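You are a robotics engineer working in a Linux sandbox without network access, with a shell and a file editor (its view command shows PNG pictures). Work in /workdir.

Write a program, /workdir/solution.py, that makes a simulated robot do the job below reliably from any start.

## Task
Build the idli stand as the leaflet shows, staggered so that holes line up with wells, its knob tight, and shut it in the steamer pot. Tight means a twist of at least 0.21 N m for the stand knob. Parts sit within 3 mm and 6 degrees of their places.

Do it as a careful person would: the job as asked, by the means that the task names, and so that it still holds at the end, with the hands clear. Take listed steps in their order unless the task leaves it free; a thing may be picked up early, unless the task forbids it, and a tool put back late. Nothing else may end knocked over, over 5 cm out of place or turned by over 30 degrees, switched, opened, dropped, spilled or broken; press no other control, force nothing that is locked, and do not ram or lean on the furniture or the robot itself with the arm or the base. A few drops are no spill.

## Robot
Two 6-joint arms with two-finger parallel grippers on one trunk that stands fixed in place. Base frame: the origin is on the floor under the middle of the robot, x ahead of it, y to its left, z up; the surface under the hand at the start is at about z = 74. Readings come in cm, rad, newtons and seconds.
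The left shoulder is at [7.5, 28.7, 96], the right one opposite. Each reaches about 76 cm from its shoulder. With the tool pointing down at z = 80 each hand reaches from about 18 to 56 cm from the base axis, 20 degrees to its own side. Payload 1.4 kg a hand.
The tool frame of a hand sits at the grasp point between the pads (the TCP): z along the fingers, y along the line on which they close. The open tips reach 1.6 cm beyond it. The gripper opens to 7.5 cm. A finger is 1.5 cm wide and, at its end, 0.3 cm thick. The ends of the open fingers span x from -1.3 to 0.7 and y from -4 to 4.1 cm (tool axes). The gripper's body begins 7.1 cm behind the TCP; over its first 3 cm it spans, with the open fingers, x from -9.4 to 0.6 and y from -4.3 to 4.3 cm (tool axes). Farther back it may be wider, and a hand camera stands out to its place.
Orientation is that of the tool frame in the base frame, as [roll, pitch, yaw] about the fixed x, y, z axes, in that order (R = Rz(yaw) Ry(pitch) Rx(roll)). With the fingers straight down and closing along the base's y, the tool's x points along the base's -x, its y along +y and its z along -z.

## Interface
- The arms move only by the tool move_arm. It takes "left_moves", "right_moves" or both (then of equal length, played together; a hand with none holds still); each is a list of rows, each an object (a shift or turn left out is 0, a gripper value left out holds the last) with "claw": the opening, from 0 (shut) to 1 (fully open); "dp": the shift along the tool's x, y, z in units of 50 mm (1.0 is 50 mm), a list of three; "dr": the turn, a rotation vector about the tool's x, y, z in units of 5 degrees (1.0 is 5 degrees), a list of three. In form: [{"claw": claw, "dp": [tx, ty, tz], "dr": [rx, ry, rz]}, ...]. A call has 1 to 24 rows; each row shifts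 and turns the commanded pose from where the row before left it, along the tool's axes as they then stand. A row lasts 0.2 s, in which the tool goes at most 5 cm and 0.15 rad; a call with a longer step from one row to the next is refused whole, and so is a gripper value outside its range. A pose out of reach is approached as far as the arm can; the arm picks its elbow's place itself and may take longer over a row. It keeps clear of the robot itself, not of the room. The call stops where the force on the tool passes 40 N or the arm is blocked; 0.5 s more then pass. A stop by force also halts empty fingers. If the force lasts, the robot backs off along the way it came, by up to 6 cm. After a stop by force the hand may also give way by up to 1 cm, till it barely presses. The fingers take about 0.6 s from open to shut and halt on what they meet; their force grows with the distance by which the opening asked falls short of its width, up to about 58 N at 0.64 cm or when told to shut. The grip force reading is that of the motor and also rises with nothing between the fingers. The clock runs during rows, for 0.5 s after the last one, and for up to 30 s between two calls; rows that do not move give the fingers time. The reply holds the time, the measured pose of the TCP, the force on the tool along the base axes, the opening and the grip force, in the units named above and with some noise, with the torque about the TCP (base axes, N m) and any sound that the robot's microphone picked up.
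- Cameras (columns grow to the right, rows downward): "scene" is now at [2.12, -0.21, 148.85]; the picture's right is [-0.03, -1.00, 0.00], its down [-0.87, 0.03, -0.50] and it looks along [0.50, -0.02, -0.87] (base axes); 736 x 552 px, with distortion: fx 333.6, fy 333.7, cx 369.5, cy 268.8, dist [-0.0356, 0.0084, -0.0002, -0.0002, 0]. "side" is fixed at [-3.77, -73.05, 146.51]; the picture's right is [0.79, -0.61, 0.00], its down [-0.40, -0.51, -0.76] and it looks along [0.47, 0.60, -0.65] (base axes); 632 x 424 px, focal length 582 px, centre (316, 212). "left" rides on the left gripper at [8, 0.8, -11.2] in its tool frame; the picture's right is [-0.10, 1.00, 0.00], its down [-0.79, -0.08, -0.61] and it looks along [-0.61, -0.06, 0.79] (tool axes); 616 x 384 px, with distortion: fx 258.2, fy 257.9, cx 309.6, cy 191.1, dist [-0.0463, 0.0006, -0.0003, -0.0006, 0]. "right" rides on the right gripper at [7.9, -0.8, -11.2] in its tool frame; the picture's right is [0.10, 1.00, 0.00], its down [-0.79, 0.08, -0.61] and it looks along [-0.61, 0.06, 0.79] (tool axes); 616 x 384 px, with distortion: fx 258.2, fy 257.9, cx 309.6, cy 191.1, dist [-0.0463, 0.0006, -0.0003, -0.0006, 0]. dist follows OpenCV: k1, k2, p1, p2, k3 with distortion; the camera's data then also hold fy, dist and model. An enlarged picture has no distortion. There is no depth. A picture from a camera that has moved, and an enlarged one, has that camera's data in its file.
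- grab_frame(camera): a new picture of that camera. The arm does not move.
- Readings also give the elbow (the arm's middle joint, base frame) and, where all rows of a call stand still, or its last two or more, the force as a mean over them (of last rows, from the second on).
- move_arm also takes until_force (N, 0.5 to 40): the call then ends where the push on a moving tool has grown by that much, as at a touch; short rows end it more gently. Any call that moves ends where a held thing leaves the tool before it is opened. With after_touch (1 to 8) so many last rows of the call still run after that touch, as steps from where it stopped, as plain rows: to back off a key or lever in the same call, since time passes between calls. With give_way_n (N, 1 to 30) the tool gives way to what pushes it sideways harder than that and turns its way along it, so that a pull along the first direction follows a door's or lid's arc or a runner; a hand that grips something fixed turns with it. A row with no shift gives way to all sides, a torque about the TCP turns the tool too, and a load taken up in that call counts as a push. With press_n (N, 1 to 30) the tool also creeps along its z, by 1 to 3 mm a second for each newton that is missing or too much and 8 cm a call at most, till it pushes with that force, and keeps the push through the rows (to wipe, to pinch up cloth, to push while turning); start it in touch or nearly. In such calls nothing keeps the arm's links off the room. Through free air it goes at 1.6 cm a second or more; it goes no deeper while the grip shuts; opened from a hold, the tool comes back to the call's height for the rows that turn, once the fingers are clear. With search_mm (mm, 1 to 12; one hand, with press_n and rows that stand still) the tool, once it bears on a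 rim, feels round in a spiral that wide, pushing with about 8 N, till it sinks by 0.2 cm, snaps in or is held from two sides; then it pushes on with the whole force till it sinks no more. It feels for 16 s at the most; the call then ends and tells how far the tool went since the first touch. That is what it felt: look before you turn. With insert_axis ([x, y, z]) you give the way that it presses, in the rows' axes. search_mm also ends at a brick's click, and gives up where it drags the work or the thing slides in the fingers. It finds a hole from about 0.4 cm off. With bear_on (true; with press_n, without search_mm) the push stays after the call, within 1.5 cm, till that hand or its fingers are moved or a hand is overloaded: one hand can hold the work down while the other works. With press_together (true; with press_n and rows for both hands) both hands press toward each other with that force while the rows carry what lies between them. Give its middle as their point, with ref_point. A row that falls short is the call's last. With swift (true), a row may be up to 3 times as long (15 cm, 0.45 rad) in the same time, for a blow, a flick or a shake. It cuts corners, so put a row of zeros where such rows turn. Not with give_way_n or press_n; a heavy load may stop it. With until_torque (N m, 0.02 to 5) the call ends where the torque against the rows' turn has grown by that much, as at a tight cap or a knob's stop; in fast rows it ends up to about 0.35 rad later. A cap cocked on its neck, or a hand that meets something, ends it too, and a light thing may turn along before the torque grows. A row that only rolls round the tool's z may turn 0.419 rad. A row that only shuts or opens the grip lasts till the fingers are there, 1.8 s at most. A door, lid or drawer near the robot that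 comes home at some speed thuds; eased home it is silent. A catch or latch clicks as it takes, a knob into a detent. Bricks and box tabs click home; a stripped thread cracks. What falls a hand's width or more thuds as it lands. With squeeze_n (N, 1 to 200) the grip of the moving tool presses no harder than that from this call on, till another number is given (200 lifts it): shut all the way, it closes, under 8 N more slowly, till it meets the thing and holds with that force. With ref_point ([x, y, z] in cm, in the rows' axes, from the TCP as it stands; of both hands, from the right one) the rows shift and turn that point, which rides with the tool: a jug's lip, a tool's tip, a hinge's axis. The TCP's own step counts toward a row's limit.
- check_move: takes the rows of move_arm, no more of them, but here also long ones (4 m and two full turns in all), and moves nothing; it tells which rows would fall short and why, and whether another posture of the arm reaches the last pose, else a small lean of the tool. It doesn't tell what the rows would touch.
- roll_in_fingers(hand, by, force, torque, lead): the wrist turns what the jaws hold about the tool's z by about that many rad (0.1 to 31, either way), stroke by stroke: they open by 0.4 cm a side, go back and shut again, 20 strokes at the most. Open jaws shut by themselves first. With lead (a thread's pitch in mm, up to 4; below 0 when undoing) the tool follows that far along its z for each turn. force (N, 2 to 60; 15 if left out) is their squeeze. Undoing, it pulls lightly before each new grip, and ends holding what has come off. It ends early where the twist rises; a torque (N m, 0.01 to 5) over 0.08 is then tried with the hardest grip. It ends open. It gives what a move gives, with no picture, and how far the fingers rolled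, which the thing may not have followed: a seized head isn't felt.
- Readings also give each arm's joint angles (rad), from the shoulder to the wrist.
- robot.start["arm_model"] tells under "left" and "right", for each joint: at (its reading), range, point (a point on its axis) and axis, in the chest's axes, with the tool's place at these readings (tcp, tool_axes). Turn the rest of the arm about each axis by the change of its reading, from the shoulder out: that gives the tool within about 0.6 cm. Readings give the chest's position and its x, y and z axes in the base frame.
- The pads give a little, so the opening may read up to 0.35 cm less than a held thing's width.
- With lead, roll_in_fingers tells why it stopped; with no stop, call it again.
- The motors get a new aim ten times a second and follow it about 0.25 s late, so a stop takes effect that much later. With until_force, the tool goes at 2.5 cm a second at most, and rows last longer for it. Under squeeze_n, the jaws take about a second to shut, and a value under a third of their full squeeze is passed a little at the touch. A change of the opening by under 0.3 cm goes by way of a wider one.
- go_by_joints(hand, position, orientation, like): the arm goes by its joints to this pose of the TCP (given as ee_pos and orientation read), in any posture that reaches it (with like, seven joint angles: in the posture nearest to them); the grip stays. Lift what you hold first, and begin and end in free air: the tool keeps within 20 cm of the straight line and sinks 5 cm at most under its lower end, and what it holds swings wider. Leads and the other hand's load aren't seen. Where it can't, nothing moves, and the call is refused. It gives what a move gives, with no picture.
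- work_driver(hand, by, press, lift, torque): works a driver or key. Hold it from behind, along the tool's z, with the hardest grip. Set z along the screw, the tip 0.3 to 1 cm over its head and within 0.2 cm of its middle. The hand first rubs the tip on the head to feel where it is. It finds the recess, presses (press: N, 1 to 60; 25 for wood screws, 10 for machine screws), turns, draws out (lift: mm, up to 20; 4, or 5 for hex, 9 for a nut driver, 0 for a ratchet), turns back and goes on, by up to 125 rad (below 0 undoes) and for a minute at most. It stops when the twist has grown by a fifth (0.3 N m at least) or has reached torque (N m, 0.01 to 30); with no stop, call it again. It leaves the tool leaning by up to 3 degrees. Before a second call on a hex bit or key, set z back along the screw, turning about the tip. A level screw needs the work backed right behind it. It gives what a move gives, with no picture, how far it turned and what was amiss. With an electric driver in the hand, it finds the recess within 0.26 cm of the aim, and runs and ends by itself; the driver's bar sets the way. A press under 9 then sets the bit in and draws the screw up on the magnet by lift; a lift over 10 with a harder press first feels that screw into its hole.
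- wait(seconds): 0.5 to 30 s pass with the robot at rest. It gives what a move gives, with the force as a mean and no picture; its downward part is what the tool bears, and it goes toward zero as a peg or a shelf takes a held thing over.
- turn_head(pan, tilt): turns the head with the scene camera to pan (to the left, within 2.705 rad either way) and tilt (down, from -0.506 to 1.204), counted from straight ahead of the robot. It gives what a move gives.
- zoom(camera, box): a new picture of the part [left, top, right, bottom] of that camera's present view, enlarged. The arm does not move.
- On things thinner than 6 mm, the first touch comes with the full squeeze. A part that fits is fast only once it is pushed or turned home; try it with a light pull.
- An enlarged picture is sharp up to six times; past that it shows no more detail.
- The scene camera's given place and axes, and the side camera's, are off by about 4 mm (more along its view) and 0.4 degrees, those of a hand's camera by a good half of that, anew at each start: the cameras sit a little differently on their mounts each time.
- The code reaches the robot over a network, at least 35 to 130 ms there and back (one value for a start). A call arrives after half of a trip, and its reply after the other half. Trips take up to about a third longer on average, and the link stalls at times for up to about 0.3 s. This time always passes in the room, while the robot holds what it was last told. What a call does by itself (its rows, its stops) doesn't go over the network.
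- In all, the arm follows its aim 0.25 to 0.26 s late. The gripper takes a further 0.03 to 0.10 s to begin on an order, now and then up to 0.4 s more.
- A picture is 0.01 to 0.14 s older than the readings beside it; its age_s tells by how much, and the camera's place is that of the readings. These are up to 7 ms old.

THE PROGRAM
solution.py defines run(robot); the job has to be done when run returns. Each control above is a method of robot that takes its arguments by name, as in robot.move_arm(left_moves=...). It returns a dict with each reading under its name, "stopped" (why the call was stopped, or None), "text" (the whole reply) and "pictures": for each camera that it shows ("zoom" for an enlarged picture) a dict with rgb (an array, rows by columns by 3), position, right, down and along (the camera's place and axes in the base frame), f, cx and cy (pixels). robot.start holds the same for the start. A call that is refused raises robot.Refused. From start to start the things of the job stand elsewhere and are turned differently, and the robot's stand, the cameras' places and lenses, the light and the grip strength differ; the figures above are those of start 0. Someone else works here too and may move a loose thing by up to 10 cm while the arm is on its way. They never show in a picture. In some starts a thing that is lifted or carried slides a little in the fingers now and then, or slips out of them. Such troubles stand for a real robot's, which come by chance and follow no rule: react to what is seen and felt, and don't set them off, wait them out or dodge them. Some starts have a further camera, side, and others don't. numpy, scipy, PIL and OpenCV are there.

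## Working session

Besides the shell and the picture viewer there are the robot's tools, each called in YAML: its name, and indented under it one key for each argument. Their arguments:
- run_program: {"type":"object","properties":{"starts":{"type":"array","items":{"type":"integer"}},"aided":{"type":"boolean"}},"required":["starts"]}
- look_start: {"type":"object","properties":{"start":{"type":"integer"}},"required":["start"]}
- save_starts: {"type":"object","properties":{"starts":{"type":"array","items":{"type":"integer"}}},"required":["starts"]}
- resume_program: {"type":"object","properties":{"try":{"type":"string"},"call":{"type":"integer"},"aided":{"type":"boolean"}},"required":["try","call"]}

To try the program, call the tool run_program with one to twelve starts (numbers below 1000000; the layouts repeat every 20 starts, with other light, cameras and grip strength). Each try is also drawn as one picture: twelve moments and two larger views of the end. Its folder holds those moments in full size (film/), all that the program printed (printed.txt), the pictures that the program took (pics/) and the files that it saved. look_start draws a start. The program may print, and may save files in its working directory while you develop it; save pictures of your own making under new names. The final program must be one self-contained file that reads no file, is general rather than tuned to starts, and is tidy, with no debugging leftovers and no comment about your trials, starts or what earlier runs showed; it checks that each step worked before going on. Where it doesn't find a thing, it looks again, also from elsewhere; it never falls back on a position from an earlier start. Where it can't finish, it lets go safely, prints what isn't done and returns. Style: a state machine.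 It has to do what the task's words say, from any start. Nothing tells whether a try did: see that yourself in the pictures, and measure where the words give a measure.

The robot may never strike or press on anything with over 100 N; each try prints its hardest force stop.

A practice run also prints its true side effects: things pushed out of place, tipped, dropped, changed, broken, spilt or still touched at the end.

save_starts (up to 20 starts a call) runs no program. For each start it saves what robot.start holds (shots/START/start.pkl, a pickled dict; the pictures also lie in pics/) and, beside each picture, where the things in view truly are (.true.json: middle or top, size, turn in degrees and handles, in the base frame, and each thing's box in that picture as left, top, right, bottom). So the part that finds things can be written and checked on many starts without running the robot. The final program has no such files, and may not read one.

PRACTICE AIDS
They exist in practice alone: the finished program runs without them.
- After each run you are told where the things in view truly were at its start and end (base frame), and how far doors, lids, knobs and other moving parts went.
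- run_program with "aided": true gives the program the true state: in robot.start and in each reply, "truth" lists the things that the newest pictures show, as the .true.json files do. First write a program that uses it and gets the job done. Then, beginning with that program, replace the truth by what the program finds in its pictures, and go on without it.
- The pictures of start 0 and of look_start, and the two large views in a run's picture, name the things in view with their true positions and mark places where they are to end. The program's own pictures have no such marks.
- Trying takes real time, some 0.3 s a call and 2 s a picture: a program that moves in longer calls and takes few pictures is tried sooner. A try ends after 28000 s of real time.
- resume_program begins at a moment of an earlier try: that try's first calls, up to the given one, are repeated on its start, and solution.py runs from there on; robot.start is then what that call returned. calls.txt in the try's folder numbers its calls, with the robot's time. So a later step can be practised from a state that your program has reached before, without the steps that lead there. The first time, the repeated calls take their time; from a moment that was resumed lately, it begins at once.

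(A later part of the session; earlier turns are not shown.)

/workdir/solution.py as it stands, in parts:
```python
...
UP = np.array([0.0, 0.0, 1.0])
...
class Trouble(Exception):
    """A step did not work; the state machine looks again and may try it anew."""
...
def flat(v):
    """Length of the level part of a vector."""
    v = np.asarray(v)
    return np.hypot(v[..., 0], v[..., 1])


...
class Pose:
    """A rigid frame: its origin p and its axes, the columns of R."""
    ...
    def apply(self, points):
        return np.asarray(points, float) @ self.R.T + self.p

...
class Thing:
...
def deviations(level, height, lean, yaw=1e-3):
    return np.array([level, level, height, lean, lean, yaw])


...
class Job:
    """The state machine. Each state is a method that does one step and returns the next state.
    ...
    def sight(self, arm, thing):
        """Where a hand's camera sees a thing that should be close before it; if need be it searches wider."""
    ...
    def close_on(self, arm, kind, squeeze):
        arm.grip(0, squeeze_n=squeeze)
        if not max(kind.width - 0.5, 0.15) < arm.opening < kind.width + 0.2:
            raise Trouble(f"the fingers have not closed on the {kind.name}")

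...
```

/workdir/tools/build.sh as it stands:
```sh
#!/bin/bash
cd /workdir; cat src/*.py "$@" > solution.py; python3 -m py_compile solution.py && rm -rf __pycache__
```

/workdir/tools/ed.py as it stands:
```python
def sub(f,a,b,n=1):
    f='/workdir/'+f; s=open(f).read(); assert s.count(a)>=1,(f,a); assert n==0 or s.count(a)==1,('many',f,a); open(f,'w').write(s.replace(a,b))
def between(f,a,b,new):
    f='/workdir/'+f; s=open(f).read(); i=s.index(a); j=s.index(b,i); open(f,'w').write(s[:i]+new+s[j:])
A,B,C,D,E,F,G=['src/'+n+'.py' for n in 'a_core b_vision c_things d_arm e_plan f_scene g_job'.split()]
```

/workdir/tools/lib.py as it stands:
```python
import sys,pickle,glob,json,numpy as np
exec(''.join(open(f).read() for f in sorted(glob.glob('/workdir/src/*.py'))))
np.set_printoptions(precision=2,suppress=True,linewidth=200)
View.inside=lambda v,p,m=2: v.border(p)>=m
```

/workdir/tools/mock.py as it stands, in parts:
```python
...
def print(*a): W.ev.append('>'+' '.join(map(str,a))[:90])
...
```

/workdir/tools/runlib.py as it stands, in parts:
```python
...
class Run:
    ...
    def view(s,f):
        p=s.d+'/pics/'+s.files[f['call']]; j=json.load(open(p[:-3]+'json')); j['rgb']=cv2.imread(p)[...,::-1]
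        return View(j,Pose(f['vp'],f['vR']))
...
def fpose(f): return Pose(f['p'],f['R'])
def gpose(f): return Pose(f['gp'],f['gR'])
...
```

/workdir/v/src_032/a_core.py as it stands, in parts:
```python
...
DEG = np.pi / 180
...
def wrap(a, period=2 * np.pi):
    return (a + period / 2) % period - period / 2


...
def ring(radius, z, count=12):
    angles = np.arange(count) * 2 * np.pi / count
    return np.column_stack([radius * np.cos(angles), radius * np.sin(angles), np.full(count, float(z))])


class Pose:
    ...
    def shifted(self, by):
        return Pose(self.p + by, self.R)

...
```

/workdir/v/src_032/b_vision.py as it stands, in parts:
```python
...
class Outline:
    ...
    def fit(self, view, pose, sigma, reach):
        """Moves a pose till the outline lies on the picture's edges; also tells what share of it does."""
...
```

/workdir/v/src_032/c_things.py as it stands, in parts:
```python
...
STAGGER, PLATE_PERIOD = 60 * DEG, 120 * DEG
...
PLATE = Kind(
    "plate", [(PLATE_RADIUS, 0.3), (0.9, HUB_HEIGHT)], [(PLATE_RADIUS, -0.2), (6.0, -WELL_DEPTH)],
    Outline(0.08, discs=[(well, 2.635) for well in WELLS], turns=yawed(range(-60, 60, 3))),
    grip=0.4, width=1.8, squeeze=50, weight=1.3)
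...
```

View /workdir/v/s32.png

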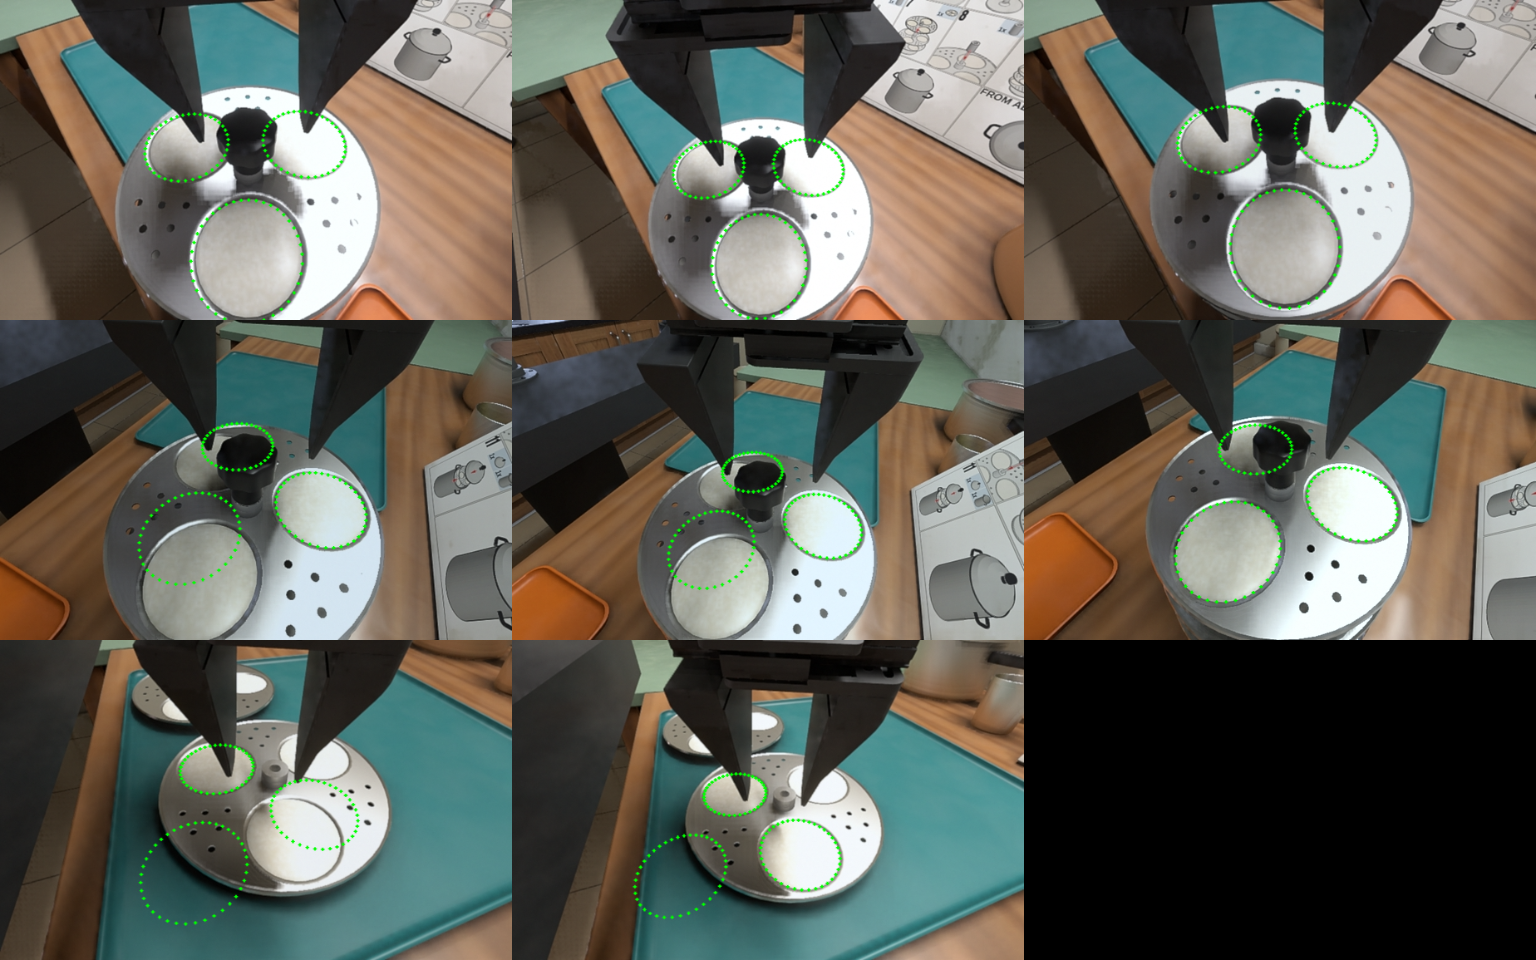

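```bash
cd /workdir && cat > v/s33.py <<'EOF'
exec(open('/workdir/tools/runlib.py').read())
import time as T
names=sorted(n for n in os.listdir('/workdir/runs') if n[:3] in sys.argv[1:])
tot=0
for name in names:
    try: r=Run(name)
    except Exception as e: continue
    for f in r.fits:
        if f['tag']=='PLATE.outline' and f['vp'][2]<130 and abs(f['sigma'][2]-.3)<.02+.45*(f['reach']>2) and f['reach']>1.15 and f['sigma'][3]<.025:
            tot+=1
            if f['share']<0.6:
                v=r.view(f); g=gpose(f); t=T.process_time()
                res=[PLATE.outline.fit(v,g.shifted(o),f['sigma'],f['reach']) for o in ring(1.0+(f['reach']>2),0,6)]
                p,s=max(res,key=lambda x:x[1])
                print(name,f['call'],'z %.0f reach %.1f'%(g.p[2],f['reach']),'was %.2f'%f['share'],np.round(f['p']-g.p,2),'yaw %.0f'%(wrap(fpose(f).yaw,PLATE_PERIOD)/DEG),'| now %.2f'%s,np.round(p.p-g.p,2),'yaw %.0f'%(wrap(p.yaw,PLATE_PERIOD)/DEG),'guess yaw %.0f'%(wrap(g.yaw,PLATE_PERIOD)/DEG),np.round([x[1] for x in res],2),'%.1fs'%(T.process_time()-t),flush=True)
print(tot)
EOF
python3 v/s33.py 032 030 > v/s33a.txt & python3 v/s33.py 025 026 027 028 029 > v/s33b.txt; wait; cat v/s33a.txt v/s33b.txt
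```

```text
030_start200 133 z 75 reach 1.2 was 0.55 [-0.24  0.01 -0.03] yaw -49 | now 0.56 [-0.25  0.02 -0.02] yaw -49 guess yaw -49 [0.54 0.55 0.56 0.56 0.55 0.52] 0.6s
030_start200 481 z 87 reach 1.2 was 0.58 [ 0.09  0.02 -0.12] yaw -4 | now 0.59 [ 0.09  0.03 -0.12] yaw -4 guess yaw -4 [0.59 0.57 0.57 0.58 0.58 0.34] 0.6s
030_start200 537 z 87 reach 1.2 was 0.55 [ 0.31 -0.11 -0.11] yaw -8 | now 0.56 [ 0.32 -0.12 -0.11] yaw -8 guess yaw -8 [0.56 0.54 0.36 0.52 0.55 0.39] 0.6s
030_start200 544 z 87 reach 1.2 was 0.28 [-0.62 -0.31 -0.04] yaw -46 | now 0.68 [ 0.26 -0.75 -0.14] yaw 58 guess yaw -8 [0.66 0.66 0.39 0.37 0.68 0.66] 0.5s
030_start200 545 z 87 reach 2.6 was 0.36 [-0.68 -0.29 -0.09] yaw -47 | now 0.57 [ 0.3  -0.75 -0.12] yaw 58 guess yaw -8 [0.57 0.52 0.32 0.36 0.55 0.32] 0.8s
030_start201 266 z 75 reach 1.2 was 0.56 [-0.27 -0.09 -0.06] yaw 17 | now 0.60 [-0.29 -0.11 -0.04] yaw 17 guess yaw 17 [0.53 0.54 0.56 0.6  0.59 0.56] 0.6s
030_start201 289 z 75 reach 1.2 was 0.54 [-0.25  0.01  0.02] yaw 11 | now 0.56 [-0.23  0.03  0.01] yaw 11 guess yaw 11 [0.52 0.52 0.55 0.56 0.55 0.55] 0.5s
030_start203 211 z 75 reach 1.2 was 0.52 [-0.09 -0.16 -0.01] yaw -36 | now 0.76 [-0.06 -0.19 -0.1 ] yaw -36 guess yaw -36 [0.68 0.76 0.56 0.57 0.52 0.68] 0.4s
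030_start204 587 z 87 reach 1.2 was 0.57 [-0.16 -0.03 -0.05] yaw -49 | now 0.57 [-0.16 -0.03 -0.05] yaw -49 guess yaw -11 [0.56 0.57 0.56 0.57 0.57 0.47] 0.7s
030_start205 131 z 75 reach 1.2 was 0.55 [ 0.05 -0.3  -0.17] yaw -48 | now 0.64 [ 0.09 -0.33 -0.21] yaw -48 guess yaw -48 [0.64 0.4  0.39 0.44 0.56 0.64] 0.6s
030_start206 471 z 87 reach 1.2 was 0.57 [-0.05 -0.8  -0.12] yaw -51 | now 0.58 [-0.05 -0.8  -0.09] yaw -51 guess yaw -2 [0.57 0.33 0.36 0.33 0.57 0.58] 0.6s
030_start207 528 z 87 reach 1.2 was 0.57 [-0.98  0.28  0.02] yaw 11 | now 0.58 [-0.99  0.28  0.02] yaw 11 guess yaw 12 [0.3  0.22 0.58 0.58 0.58 0.27] 0.6s
030_start210 372 z 75 reach 1.2 was 0.33 [-0.18  0.15 -0.12] yaw -11 | now 0.38 [-1.37 -0.47 -0.13] yaw 6 guess yaw -58 [0.27 0.21 0.24 0.23 0.38 0.25] 0.6s
030_start210 373 z 75 reach 2.6 was 0.33 [-0.05  0.19 -0.13] yaw -13 | now 0.32 [0.77 0.25 0.92] yaw -39 guess yaw -58 [0.28 0.3  0.25 0.25 0.29 0.32] 1.0s
030_start211 264 z 75 reach 1.2 was 0.54 [-0.31  0.1  -0.16] yaw 1 | now 0.72 [-0.29  0.1  -0.18] yaw 1 guess yaw 0 [0.72 0.65 0.53 0.56 0.55 0.71] 0.6s
030_start211 486 z 87 reach 1.2 was 0.52 [ 1.09 -0.91 -0.09] yaw -29 | now 0.63 [ 1.09 -0.89 -0.18] yaw -29 guess yaw -23 [0.63 0.38 0.35 0.2  0.63 0.63] 0.6s
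030_start211 500 z 87 reach 1.2 was 0.23 [-0.12  0.03  0.47] yaw 47 | now 0.72 [-0.14 -0.8  -0.17] yaw -58 guess yaw -33 [0.7  0.22 0.32 0.68 0.71 0.72] 0.6s
030_start211 501 z 87 reach 2.6 was 0.23 [-0.19 -0.17  0.63] yaw 47 | now 0.67 [-0.13 -0.8  -0.17] yaw -58 guess yaw -33 [0.67 0.24 0.17 0.66 0.48 0.36] 1.1s
030_start213 412 z 75 reach 1.2 was 0.56 [-0.14 -0.11  0.  ] yaw -52 | now 0.75 [-0.08 -0.18 -0.09] yaw -53 guess yaw -53 [0.75 0.75 0.55 0.57 0.56 0.73] 0.6s
032_start223 235 z 75 reach 1.2 was 0.57 [-0.07  0.05 -0.08] yaw -36 | now 0.65 [-0.03  0.02 -0.13] yaw -36 guess yaw -36 [0.3  0.57 0.5  0.59 0.58 0.65] 0.4s
032_start223 442 z 75 reach 1.2 was 0.51 [-0.17 -0.06  0.03] yaw -50 | now 0.76 [-0.02 -0.13 -0.1 ] yaw -51 guess yaw -51 [0.76 0.76 0.55 0.56 0.52 0.76] 0.5s
032_start223 555 z 88 reach 1.2 was 0.55 [-0.43 -0.    0.55] yaw 50 | now 0.82 [-0.07 -0.09  0.01] yaw 49 guess yaw 49 [0.82 0.49 0.55 0.55 0.52 0.82] 0.5s
032_start223 641 z 88 reach 1.2 was 0.42 [-0.17 -0.46 -0.17] yaw -8 | now 0.79 [-0.62 -0.68 -0.23] yaw -1 guess yaw 33 [0.38 0.4  0.79 0.78 0.79 0.78] 0.7s
032_start228 125 z 75 reach 1.2 was 0.53 [-0.38 -0.25 -0.02] yaw -51 | now 0.63 [-0.32 -0.31 -0.09] yaw -51 guess yaw -51 [0.63 0.54 0.57 0.55 0.52 0.62] 0.6s
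032_start228 305 z 75 reach 1.2 was 0.30 [-0.68  0.61  0.11] yaw 39 | now 0.54 [-1.95  0.61  0.06] yaw 22 guess yaw -36 [0.27 0.48 0.54 0.53 0.29 0.24] 0.4s
032_start228 306 z 75 reach 2.6 was 0.53 [-1.95  0.61  0.05] yaw 22 | now 0.74 [2.07 2.26 0.06] yaw -38 guess yaw -36 [0.74 0.74 0.27 0.52 0.35 0.13] 0.7s
032_start229 137 z 75 reach 1.2 was 0.47 [-0.22 -0.21 -0.16] yaw -50 | now 0.57 [-0.32 -0.16 -0.09] yaw -49 guess yaw -50 [0.35 0.46 0.57 0.57 0.48 0.34] 0.4s
032_start232 523 z 87 reach 1.2 was 0.46 [-0.29  0.01  0.5 ] yaw -19 | now 0.83 [-0.05 -0.02 -0.06] yaw -19 guess yaw -19 [0.83 0.83 0.48 0.48 0.82 0.83] 0.4s
032_start232 608 z 88 reach 1.2 was 0.37 [-0.95 -0.12  0.19] yaw 51 | now 0.78 [-0.67 -0.   -0.29] yaw 51 guess yaw -28 [0.78 0.78 0.78 0.38 0.37 0.34] 0.4s
032_start232 609 z 88 reach 2.6 was 0.41 [-0.92 -0.09  0.18] yaw 51 | now 0.72 [-0.65  0.01 -0.32] yaw 51 guess yaw -28 [0.12 0.24 0.72 0.44 0.22 0.43] 0.8s
032_start232 626 z 87 reach 1.2 was 0.42 [-0.15 -0.09  0.39] yaw 52 | now 0.76 [ 0.06  0.03 -0.  ] yaw 51 guess yaw 50 [0.76 0.76 0.45 0.42 0.42 0.76] 0.6s
032_start233 372 z 75 reach 1.2 was 0.54 [-0.14 -0.05  0.02] yaw -52 | now 0.69 [-0.06 -0.14 -0.09] yaw -53 guess yaw -53 [0.69 0.69 0.55 0.55 0.56 0.69] 0.6s
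032_start234 268 z 75 reach 1.2 was 0.50 [-0.27  0.01  0.1 ] yaw -37 | now 0.84 [-0.13 -0.09 -0.09] yaw -38 guess yaw -38 [0.84 0.82 0.79 0.57 0.49 0.83] 0.6s
032_start236 239 z 75 reach 1.2 was 0.51 [-0.2   0.03 -0.06] yaw 21 | now 0.56 [-0.23  0.03 -0.04] yaw 21 guess yaw 21 [0.5  0.49 0.52 0.56 0.53 0.5 ] 0.7s
032_start236 538 z 87 reach 1.2 was 0.47 [-0.27 -0.03  1.01] yaw -22 | now 0.80 [-0.01 -0.1   0.47] yaw -22 guess yaw -22 [0.79 0.8  0.48 0.47 0.79 0.57] 0.6s
032_start236 579 z 88 reach 1.2 was 0.43 [0.8  0.09 0.15] yaw -32 | now 0.42 [0.8  0.09 0.19] yaw -32 guess yaw -33 [0.42 0.38 0.42 0.27 0.24 0.32] 0.6s
032_start237 280 z 75 reach 1.2 was 0.56 [-0.01 -0.1   0.03] yaw -51 | now 0.72 [ 0.05 -0.17 -0.07] yaw -52 guess yaw -51 [0.72 0.55 0.6  0.59 0.55 0.72] 0.7s
032_start239 581 z 87 reach 1.2 was 0.37 [-0.51  0.15 -0.3 ] yaw -53 | now 0.68 [-0.14 -1.16 -0.24] yaw -35 guess yaw 3 [0.68 0.36 0.37 0.38 0.68 0.68] 0.7s
032_start239 582 z 87 reach 2.6 was 0.39 [-0.51  0.19 -0.33] yaw -54 | now 0.70 [-0.13 -1.16 -0.25] yaw -35 guess yaw 3 [0.7  0.22 0.25 0.38 0.7  0.7 ] 1.1s
493
025_start120 560 z 87 reach 1.2 was 0.58 [-0.04 -0.3   0.02] yaw -30 | now 0.60 [-0.04 -0.3   0.03] yaw -30 guess yaw -24 [0.57 0.37 0.39 0.34 0.59 0.6 ] 0.6s
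025_start120 565 z 87 reach 1.2 was 0.57 [-0.42  0.41 -0.01] yaw -39 | now 0.59 [-0.42  0.41 -0.01] yaw -39 guess yaw -30 [0.59 0.57 0.34 0.57 0.45 0.3 ] 0.6s
025_start123 126 z 75 reach 1.2 was 0.59 [-0.12  0.02 -0.03] yaw -36 | now 0.67 [-0.04 -0.01 -0.13] yaw -36 guess yaw -36 [0.3  0.65 0.62 0.6  0.6  0.67] 0.7s
025_start123 445 z 75 reach 1.2 was 0.57 [-0.03  0.11 -0.  ] yaw 24 | now 0.68 [ 0.    0.13 -0.09] yaw 24 guess yaw 24 [0.53 0.59 0.68 0.54 0.49 0.53] 0.7s
025_start125 120 z 75 reach 1.2 was 0.57 [ 0.01 -0.36 -0.12] yaw -49 | now 0.67 [ 0.04 -0.38 -0.19] yaw -49 guess yaw -48 [0.66 0.58 0.59 0.58 0.55 0.67] 0.6s
025_start127 268 z 75 reach 1.2 was 0.54 [-0.22 -0.14 -0.07] yaw 21 | now 0.56 [-0.23 -0.14 -0.06] yaw 21 guess yaw 21 [0.52 0.52 0.54 0.56 0.56 0.54] 0.7s
025_start132 493 z 87 reach 1.2 was 0.46 [-0.38  0.03  0.49] yaw -20 | now 0.81 [-0.1  -0.01 -0.05] yaw -19 guess yaw -19 [0.81 0.42 0.46 0.45 0.48 0.8 ] 0.7s
025_start136 578 z 87 reach 1.2 was 0.49 [-0.16 -0.14  1.06] yaw -55 | now 0.76 [ 0.12 -0.22  0.48] yaw -56 guess yaw -56 [0.48 0.76 0.48 0.48 0.49 0.46] 0.7s
025_start136 586 z 89 reach 1.2 was 0.41 [-0.23  0.09 -0.18] yaw 60 | now 0.79 [ 0.08  0.12 -0.66] yaw -60 guess yaw -56 [0.79 0.79 0.42 0.42 0.41 0.79] 0.6s
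025_start136 602 z 87 reach 1.2 was 0.43 [ 0.02 -0.18  0.74] yaw -59 | now 0.75 [ 0.14 -0.2   0.46] yaw -60 guess yaw -59 [0.75 0.75 0.46 0.46 0.75 0.73] 0.6s
025_start153 621 z 87 reach 1.2 was 0.58 [-0.28  0.41  0.12] yaw -46 | now 0.76 [-0.27  0.42  0.02] yaw -46 guess yaw -45 [0.73 0.76 0.76 0.76 0.58 0.56] 0.6s
026_start142 439 z 87 reach 1.2 was 0.45 [-0.09 -0.28  0.  ] yaw 3 | now 0.76 [ 0.05 -0.23 -0.25] yaw 3 guess yaw 3 [0.76 0.43 0.49 0.51 0.48 0.48] 0.7s
026_start143 230 z 75 reach 1.2 was 0.57 [-0.12 -0.13 -0.09] yaw -36 | now 0.80 [-0.12 -0.13 -0.1 ] yaw -36 guess yaw -36 [0.8  0.72 0.57 0.56 0.56 0.78] 0.7s
026_start148 147 z 75 reach 1.2 was 0.51 [-0.71  0.07  0.16] yaw -50 | now 0.65 [-0.35 -0.26 -0.1 ] yaw -49 guess yaw -49 [0.52 0.53 0.53 0.53 0.56 0.65] 0.7s
026_start150 118 z 75 reach 1.2 was 0.55 [-0.06 -0.1   0.11] yaw -48 | now 0.61 [-0.03 -0.13  0.07] yaw -48 guess yaw -48 [0.6  0.55 0.57 0.57 0.55 0.61] 0.7s
026_start150 218 z 81 reach 1.2 was 0.42 [-0.35 -0.1   0.01] yaw -6 | now 0.47 [-0.36 -0.16  0.03] yaw -6 guess yaw -6 [0.48 0.23 0.38 0.46 0.48 0.43] 0.6s
026_start150 435 z 87 reach 1.2 was 0.57 [-0.03 -0.11 -0.08] yaw -15 | now 0.57 [-0.03 -0.11 -0.08] yaw -15 guess yaw -14 [0.57 0.57 0.35 0.57 0.57 0.42] 0.7s
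026_start150 440 z 87 reach 1.2 was 0.57 [ 0.03 -0.1  -0.04] yaw -15 | now 0.58 [ 0.03 -0.1  -0.04] yaw -15 guess yaw -15 [0.58 0.57 0.3  0.57 0.57 0.48] 0.7s
026_start150 445 z 87 reach 1.2 was 0.57 [-0.42 -0.26 -0.07] yaw -24 | now 0.58 [-0.42 -0.26 -0.07] yaw -24 guess yaw -15 [0.32 0.19 0.28 0.29 0.58 0.57] 0.7s
026_start150 452 z 87 reach 1.2 was 0.54 [-0.44 -0.24 -0.03] yaw -24 | now 0.56 [-0.44 -0.23  0.  ] yaw -24 guess yaw -24 [0.32 0.54 0.32 0.53 0.56 0.39] 0.6s
026_start150 459 z 87 reach 1.2 was 0.55 [-0.39 -0.23 -0.06] yaw -24 | now 0.57 [-0.39 -0.23 -0.06] yaw -24 guess yaw -24 [0.55 0.54 0.32 0.57 0.55 0.46] 0.5s
026_start150 466 z 87 reach 1.2 was 0.56 [-0.41 -0.26 -0.05] yaw -24 | now 0.57 [-0.41 -0.26 -0.05] yaw -24 guess yaw -24 [0.31 0.29 0.36 0.35 0.57 0.47] 0.5s
026_start150 480 z 87 reach 1.2 was 0.59 [-0.44 -0.34 -0.07] yaw -25 | now 0.54 [-0.44 -0.33 -0.06] yaw -25 guess yaw -25 [0.3  0.33 0.36 0.32 0.54 0.52] 0.4s
026_start150 487 z 87 reach 1.2 was 0.55 [-0.46 -0.27 -0.04] yaw -26 | now 0.55 [-0.47 -0.27 -0.05] yaw -26 guess yaw -25 [0.28 0.39 0.38 0.37 0.55 0.3 ] 0.4s
026_start150 494 z 87 reach 1.2 was 0.57 [-0.59 -0.37  0.01] yaw -28 | now 0.53 [-0.57 -0.38 -0.04] yaw -28 guess yaw -26 [0.29 0.28 0.28 0.44 0.53 0.48] 0.4s
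026_start150 501 z 87 reach 1.2 was 0.55 [-0.57 -0.32 -0.03] yaw -28 | now 0.54 [-0.57 -0.32 -0.03] yaw -28 guess yaw -28 [0.32 0.32 0.38 0.31 0.54 0.4 ] 0.4s
026_start151 271 z 75 reach 1.2 was 0.24 [-0.65 -0.01 -0.21] yaw -11 | now 0.26 [-0.79  0.04 -0.19] yaw -11 guess yaw 0 [0.17 0.18 0.21 0.26 0.18 0.24] 0.5s
026_start151 290 z 75 reach 1.2 was 0.57 [-0.35  0.09 -0.06] yaw -2 | now 0.68 [-0.31  0.11 -0.11] yaw -2 guess yaw -2 [0.67 0.68 0.53 0.54 0.53 0.57] 0.4s
026_start157 740 z 87 reach 1.2 was 0.24 [ 0.23 -0.39  0.56] yaw 53 | now 0.72 [ 0.44 -0.59 -0.14] yaw -57 guess yaw -31 [0.72 0.32 0.27 0.37 0.72 0.72] 0.6s
026_start173 406 z 75 reach 1.2 was 0.56 [-0.05  0.03 -0.03] yaw -53 | now 0.71 [ 0.03 -0.06 -0.12] yaw -53 guess yaw -53 [0.68 0.57 0.59 0.58 0.56 0.71] 0.6s
026_start173 430 z 75 reach 1.2 was 0.54 [-0.12  0.05  0.  ] yaw -53 | now 0.68 [ 0.02 -0.07 -0.14] yaw -55 guess yaw -55 [0.68 0.54 0.55 0.55 0.53 0.68] 0.7s
028_start160 128 z 75 reach 1.2 was 0.58 [-0.17 -0.01 -0.22] yaw -49 | now 0.55 [-0.2   0.01 -0.2 ] yaw -49 guess yaw -49 [0.36 0.55 0.53 0.54 0.55 0.34] 0.6s
028_start160 313 z 84 reach 1.2 was 0.36 [-0.61  0.95 -0.26] yaw 28 | now 0.36 [-2.76 -0.95 -0.15] yaw 19 guess yaw 42 [0.35 0.33 0.32 0.36 0.33 0.3 ] 0.6s
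028_start160 314 z 84 reach 2.6 was 0.34 [-0.96 -0.84 -0.12] yaw 23 | now 0.37 [-2.5  -1.91 -0.08] yaw 27 guess yaw 42 [0.34 0.34 0.37 0.34 0.37 0.37] 1.0s
028_start160 330 z 84 reach 1.2 was 0.56 [-0.17 -0.2  -0.36] yaw 42 | now 0.78 [-0.13 -0.16 -0.44] yaw 42 guess yaw 42 [0.68 0.78 0.57 0.57 0.58 0.77] 0.6s
028_start161 126 z 81 reach 2.6 was 0.25 [-0.47  0.08  0.95] yaw -4 | now 0.32 [ 0.41  1.73 -1.19] yaw -33 guess yaw -52 [0.28 0.32 0.19 0.28 0.25 0.28] 0.8s
028_start163 752 z 75 reach 1.2 was 0.53 [-0.11  0.1   0.03] yaw 19 | now 0.55 [-0.1   0.1   0.02] yaw 19 guess yaw 19 [0.5  0.5  0.51 0.54 0.55 0.54] 0.5s
028_start163 873 z 87 reach 1.2 was 0.46 [-0.48 -0.02  0.6 ] yaw 58 | now 0.47 [-0.47 -0.02  0.62] yaw 58 guess yaw 58 [0.43 0.46 0.48 0.48 0.44 0.44] 0.6s
028_start167 137 z 81 reach 2.6 was 0.22 [ 0.19  1.89 -0.8 ] yaw 6 | now 0.32 [ 3.02  0.53 -1.36] yaw -27 guess yaw -49 [0.32 0.22 0.22 0.24 0.28 0.29] 1.0s
028_start167 160 z 81 reach 2.6 was 0.17 [-0.2  -1.6  -0.55] yaw -55 | now 0.32 [-1.1  -1.52 -1.07] yaw 32 guess yaw -49 [0.26 0.27 0.22 0.27 0.32 0.21] 1.0s
028_start168 160 z 75 reach 1.2 was 0.57 [-0.16 -0.06  0.06] yaw -51 | now 0.68 [-0.11 -0.13  0.  ] yaw -51 guess yaw -51 [0.68 0.58 0.61 0.59 0.57 0.68] 0.6s
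028_start169 545 z 87 reach 1.2 was 0.58 [-0.47  0.17 -0.18] yaw -54 | now 0.59 [-0.47  0.17 -0.18] yaw -54 guess yaw -17 [0.58 0.59 0.57 0.59 0.52 0.27] 0.6s
028_start174 126 z 75 reach 1.2 was 0.56 [-0.14 -0.   -0.16] yaw 17 | now 0.69 [-0.14 -0.01 -0.17] yaw 17 guess yaw 17 [0.68 0.69 0.62 0.6  0.53 0.68] 0.6s
028_start175 132 z 75 reach 1.2 was 0.56 [-0.16 -0.09  0.04] yaw -49 | now 0.68 [-0.11 -0.14 -0.02] yaw -50 guess yaw -50 [0.68 0.58 0.58 0.57 0.57 0.68] 0.6s
028_start176 209 z 75 reach 1.2 was 0.32 [-0.26  0.94  0.13] yaw -45 | now 0.33 [ 0.05  1.11 -0.14] yaw -45 guess yaw -50 [0.22 0.33 0.31 0.27 0.32 0.24] 0.5s
028_start176 210 z 75 reach 2.6 was 0.36 [-0.02  1.04 -0.16] yaw -47 | now 0.35 [0.9  4.01 0.15] yaw 0 guess yaw -50 [0.22 0.35 0.24 0.29 0.22 0.17] 0.7s
028_start176 579 z 88 reach 1.2 was 0.58 [ 0.65 -0.06  0.14] yaw -30 | now 0.72 [ 0.67 -0.06  0.11] yaw -30 guess yaw -30 [0.72 0.72 0.6  0.53 0.22 0.61] 0.6s
028_start177 153 z 81 reach 2.6 was 0.23 [ 0.67  1.9  -1.17] yaw -2 | now 0.28 [ 2.2  -1.3  -1.27] yaw -59 guess yaw -52 [0.28 0.2  0.22 0.2  0.26 0.21] 0.9s
028_start177 176 z 81 reach 2.6 was 0.28 [-1.82  0.59  0.45] yaw -57 | now 0.26 [ 1.55  1.32 -0.49] yaw -21 guess yaw -52 [0.26 0.25 0.23 0.24 0.22 0.21] 0.7s
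029_start181 274 z 75 reach 1.2 was 0.27 [-0.1  -0.56  0.09] yaw -25 | now 0.53 [ 1.69 -0.64 -0.26] yaw -43 guess yaw 17 [0.53 0.22 0.19 0.31 0.32 0.21] 0.6s
029_start181 275 z 75 reach 2.6 was 0.25 [ 0.3  -0.95  0.89] yaw -46 | now 0.49 [ 1.7  -0.65 -0.25] yaw -44 guess yaw 17 [0.41 0.49 0.28 0.34 0.37 0.25] 0.9s
029_start182 522 z 87 reach 1.2 was 0.42 [-0.64 -0.14 -0.15] yaw -45 | now 0.74 [ 0.59 -0.69 -0.13] yaw 57 guess yaw -53 [0.74 0.52 0.43 0.42 0.74 0.74] 0.6s
029_start183 137 z 75 reach 1.2 was 0.58 [ 0.11 -0.04 -0.2 ] yaw 60 | now 0.79 [ 0.12 -0.07 -0.26] yaw 59 guess yaw 59 [0.38 0.79 0.41 0.45 0.37 0.5 ] 0.5s
029_start183 450 z 75 reach 1.2 was 0.53 [ 0.15 -0.12 -0.  ] yaw 19 | now 0.60 [ 0.12 -0.12  0.03] yaw 19 guess yaw 19 [0.51 0.52 0.58 0.6  0.59 0.49] 0.6s
029_start183 609 z 87 reach 1.2 was 0.48 [-0.29 -0.03  0.5 ] yaw -28 | now 0.75 [ 0.   -0.14  0.09] yaw -27 guess yaw -27 [0.75 0.48 0.49 0.48 0.48 0.75] 0.6s
029_start184 411 z 75 reach 1.2 was 0.14 [0.13 1.38 0.61] yaw -29 | now 0.37 [ 3.09  0.15 -0.06] yaw 16 guess yaw 59 [0.37 0.13 0.14 0.08 0.28 0.27] 0.4s
029_start184 412 z 75 reach 2.6 was 0.33 [ 2.27 -1.14 -0.06] yaw 37 | now 0.28 [2.81 0.23 0.62] yaw 10 guess yaw 59 [0.28 0.28 0.15 0.12 0.15 0.24] 0.7s
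029_start187 259 z 75 reach 1.2 was 0.47 [-0.14 -0.12 -0.13] yaw 22 | now 0.54 [-0.13 -0.12 -0.13] yaw 22 guess yaw 21 [0.44 0.51 0.48 0.54 0.51 0.48] 0.4s
029_start187 474 z 87 reach 1.2 was 0.33 [-0.47 -0.03  0.06] yaw -14 | now 0.70 [-1.21 -0.3   0.05] yaw -4 guess yaw -3 [0.28 0.34 0.7  0.7  0.7  0.27] 0.5s
029_start187 482 z 87 reach 1.2 was 0.28 [-0.23  0.1   0.16] yaw -19 | now 0.68 [-1.26 -0.23  0.05] yaw -5 guess yaw -4 [0.25 0.36 0.68 0.68 0.68 0.22] 0.4s
029_start187 490 z 87 reach 1.2 was 0.33 [-1.07  0.34  0.94] yaw -43 | now 0.75 [-1.18  0.94  0.02] yaw -47 guess yaw -5 [0.3  0.75 0.75 0.75 0.24 0.21] 0.4s
029_start187 491 z 87 reach 2.6 was 0.39 [-1.14  0.55  0.86] yaw -46 | now 0.68 [-1.18  0.94  0.01] yaw -47 guess yaw -5 [0.32 0.68 0.68 0.68 0.31 0.56] 0.9s
029_start187 505 z 87 reach 1.2 was 0.48 [-0.37 -0.07  0.76] yaw -47 | now 0.76 [-0.08 -0.16  0.16] yaw -47 guess yaw -47 [0.46 0.76 0.46 0.48 0.47 0.46] 0.6s
029_start190 135 z 75 reach 1.2 was 0.59 [-0.06 -0.16  0.04] yaw -48 | now 0.58 [-0.07 -0.15  0.04] yaw -48 guess yaw -48 [0.32 0.28 0.52 0.52 0.58 0.33] 0.6s
029_start195 127 z 75 reach 1.2 was 0.49 [-0.28 -0.06  0.03] yaw -49 | now 0.56 [-0.26 -0.09 -0.01] yaw -49 guess yaw -49 [0.56 0.51 0.54 0.51 0.52 0.3 ] 0.6s
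029_start197 257 z 75 reach 1.2 was 0.57 [ 0.13 -0.09 -0.05] yaw 19 | now 0.61 [ 0.13 -0.09 -0.04] yaw 19 guess yaw 19 [0.54 0.55 0.58 0.61 0.57 0.57] 0.4s
029_start198 305 z 75 reach 1.2 was 0.58 [-0.24  0.18 -0.05] yaw 13 | now 0.71 [-0.23  0.18 -0.06] yaw 13 guess yaw 13 [0.7  0.54 0.71 0.59 0.59 0.7 ] 0.4s
841
```

```bash
cd /workdir && cat > v/e33.py <<'EOF'
exec(open('/workdir/tools/ed.py').read())
between(G,'    def sight(self, arm, thing):','    def close_on(', '''    def sight(self, arm, thing):
        """Where a hand's camera sees a thing that should be close before it; if need be it searches wider.

        From so near, a plate's wells can be mistaken for each other, so a clear fit from beside the guess counts too.
        """
        kind, lean = thing.kind, np.sin(thing.pose.lean)
        sigma = deviations(0.5, 0.3, 0.01, 0.1) if kind is PLATE else deviations(0.3, 0.2, 0.002, 0.1)
        for least, doubt in ((0.4, 0.0), (0.55, 1.4)):
            view = arm.look(thing.pose.apply(kind.grip * UP), (9 if kind is PLATE else 3.3) + doubt)
            loose = sigma + lean * deviations(1, 1, 0.1) + doubt * deviations(0.6, 0.3, 0, 0)
            guesses = [thing.pose] + [thing.pose.shifted(by) for by in ring(1 + doubt / 2, 0, 6) if kind is PLATE]
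            pose, share = max((kind.handle.fit(view, guess, loose, 1.2 + doubt + lean) for guess in guesses),
                              key=lambda fit: fit[1] * (fit[1] > 0.6))
            if share > least:
                return Pose(pose.p, thing.pose.R) if kind.feet else pose  # the fingers will turn a lying part
        raise Trouble(f"the {kind.name} is not where it was")

''')
EOF
python3 v/e33.py && tools/build.sh && awk 'length>120' solution.py; cat > v/s34.py <<'EOF'
exec(open('/workdir/tools/runlib.py').read())
names=sorted(n for n in os.listdir('/workdir/runs') if n[:3] in sys.argv[1:])
class FakeArm:
    def __init__(s,views): s.views=views
    def look(s,*a): return s.views.pop(0) if len(s.views)>1 else s.views[0]
rows=[]
for name in names:
    r=Run(name); F=[f for f in r.fits if f['tag']=='PLATE.outline' and f['vp'][2]<130 and f['reach']>1.15 and f['sigma'][3]<.2 and f['sigma'][0]<1.6 and abs(f['sigma'][0]-f['sigma'][2])>.1]
    for k,f in enumerate(F):
        if f['reach']>2.5: continue
        views=[r.view(f)]+([r.view(F[k+1])] if k+1<len(F) and F[k+1]['reach']>2.5 else [])
        two=len(views)>1
        try: p=Job.sight(None,FakeArm(views),Thing(PLATE,gpose(f)))
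        except Trouble: print(name,f['call'],'rejected; before',round(f['share'],2),flush=True); continue
        d=p.p-f['p']; dy=wrap(p.yaw-fpose(f).yaw,PLATE_PERIOD)/DEG; rows.append([*d,dy,f['share']])
        if flat(d)>.25 or abs(dy)>3 or two: print(name,f['call'],'before %.2f'%f['share'],'changed',np.round(d,2),round(dy),'from guess',np.round(p.p-f['gp'],2),flush=True)
R=np.array(rows); g=R[R[:,4]>.6]; print(len(R),len(g),'change where it was good: p50/p95/max',np.percentile(flat(g),[50,95,100]).round(3),np.percentile(abs(g[:,3]),[50,95,100]).round(2))
EOF
python3 v/s34.py 032 > v/s34a.txt & python3 v/s34.py 030 > v/s34b.txt; wait; cat v/s34a.txt v/s34b.txt
```

```text
032_start223 555 before 0.55 changed [ 0.36 -0.09 -0.54] -1 from guess [-0.07 -0.09  0.01]
032_start223 641 before 0.42 changed [-0.45 -0.22 -0.06] 6 from guess [-0.62 -0.68 -0.23]
032_start228 305 before 0.30 changed [ 2.75  1.65 -0.05] 43 from guess [2.07 2.26 0.06]
032_start232 608 before 0.37 changed [ 0.28  0.12 -0.48] 0 from guess [-0.67 -0.   -0.29]
032_start236 538 before 0.47 changed [ 0.27 -0.07 -0.54] 1 from guess [-0.01 -0.1   0.47]
032_start239 581 before 0.37 changed [ 0.37 -1.3   0.06] 18 from guess [-0.14 -1.16 -0.24]
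246 229 change where it was good: p50/p95/max [0. 0. 0.] [0.   0.02 0.03]
030_start200 544 before 0.28 changed [ 0.89 -0.43 -0.1 ] -16 from guess [ 0.26 -0.75 -0.14]
030_start210 372 rejected; before 0.33
030_start211 500 before 0.23 changed [-0.01 -0.83 -0.63] 15 from guess [-0.14 -0.8  -0.17]
245 229 change where it was good: p50/p95/max [0.   0.   0.09] [0.   0.02 0.66]
```

```bash
cd /workdir && cp -r src v/src_033 && tools/build.sh && cp solution.py v/final_033.py && md5sum solution.py && wc -l solution.py && grep -n -E "open\(|log\(|pickle|imread|imwrite|truth|LIMIT|TODO|debug" solution.py; grep -n "print(" solution.py; grep -n "#" solution.py | grep -v -- "-----" | cut -c1-170; python3 -m pyflakes solution.py 2>&1 | head; (python3 tools/mock.py 3 | cut -c1-60 &) ; python3 tools/mock.py 13 | sed -E 's/.*>/>/'
```

```text
3312f09d3c4761b524c211b393e8612e  solution.py
2294 solution.py
474:        logs = np.log(blurred(small, 0.8) + 16)
1300:        return self.in_the_open([(score, foot + height * UP) for height in heights for score, foot in
1303:    def in_the_open(self, peaks, most):
1450:            lying = (lying_knob_at(self.close(middle, 4.5), Pose(middle)) for middle in self.in_the_open(blots, 4))
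2261:        print(f"Looking again: {trouble}.")
2281:        print("Not done: " + ", ".join(step for step, done in steps if not done) + ".")
2284:        print("The stand is built, its knob is tight and it is shut in the pot.")
495:THREAD_LENGTH = 0.6  # from where the knob rests on the thread to its seat
556:LYING_KNOB = Kind(  # it rests on the rim of its head, or droops onto its stem as well
574:BUILT_STAND = Kind(  # its heights count from the foot of its knob
604:STIFFNESS = np.array([8000, 8000, 8000, 1000, 1000, 1000])  # N cm to the rad
605:STICTION = np.array([2.5, 5.5, 3.5, 4.3, 3.8, 3.5]) / 1000  # how far friction keeps a joint behind its command
606:TIP = np.array([0.7, 0.0, 1.6])  # between the fingers' foremost corners, in the TCP's frame
608:# Joint offsets, base shift, camera shift, camera turn and the give of four joints under gravity.
645:    # From the motors' readings to true poses and back.
684:    # Moving.
820:    # Looking.
877:PLATFORM_FRONT, PLATFORM_TOP = 17.1, 90.4  # with the margin that the robot keeps from its own body
1022:        if margin < 0.06 or any(pose.R[2, 0] > np.sin(37 * DEG) for pose in poses):  # the gripper's body hangs too low
1131:        strain = 15 * max(kind.weight * np.sin(tilt) - 4.8, 0)  # more bends the wrist as far as if it were blocked
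1557:PRESS = 24.0  # N on the knob, so that the stand's foot holds on the table
1558:FREE_TWIST, TIGHT_TWIST, MOST_TWIST = 0.22, 0.37, 0.47  # N m as read, of which the joints' friction takes about 0.11
1560:AIMS = np.array([[-0.06, 0, 0], [-0.35, 0, 0], [0.25, 0, 0], [-0.1, 0.25, 0], [-0.1, -0.25, 0]])  # beside the rod
1587:    # Getting ready.
1623:    # Finding out what is next.
1629:        # The table's first picture is kept, since a load hides some of it and the stack is mirrored in it.
1746:    # Where things go.
1813:    # Taking things.
1858:        if kind is LID:  # its dark knob looks smaller, and so farther down, than it is
1880:                return Pose(pose.p, thing.pose.R) if kind.feet else pose  # the fingers will turn a lying part
1892:    # Getting about.
1973:    # Watching a load.
1988:        if kind is LID:  # glare alters its apparent size, so the arm knows its height better than the picture
2018:        if kind is KNOB:  # the hub is easier to find, but has play on the rod
2041:    # The deliveries.
2183:    # The knob.
2257:    # Endings.
python3.13: No module named pyflakes
3  sim 757 cpu 12 stroke ('l', 180, 16) lspace t47 drop2.8 |
>The stand is built, its knob is tight and it is shut in the pot.
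```

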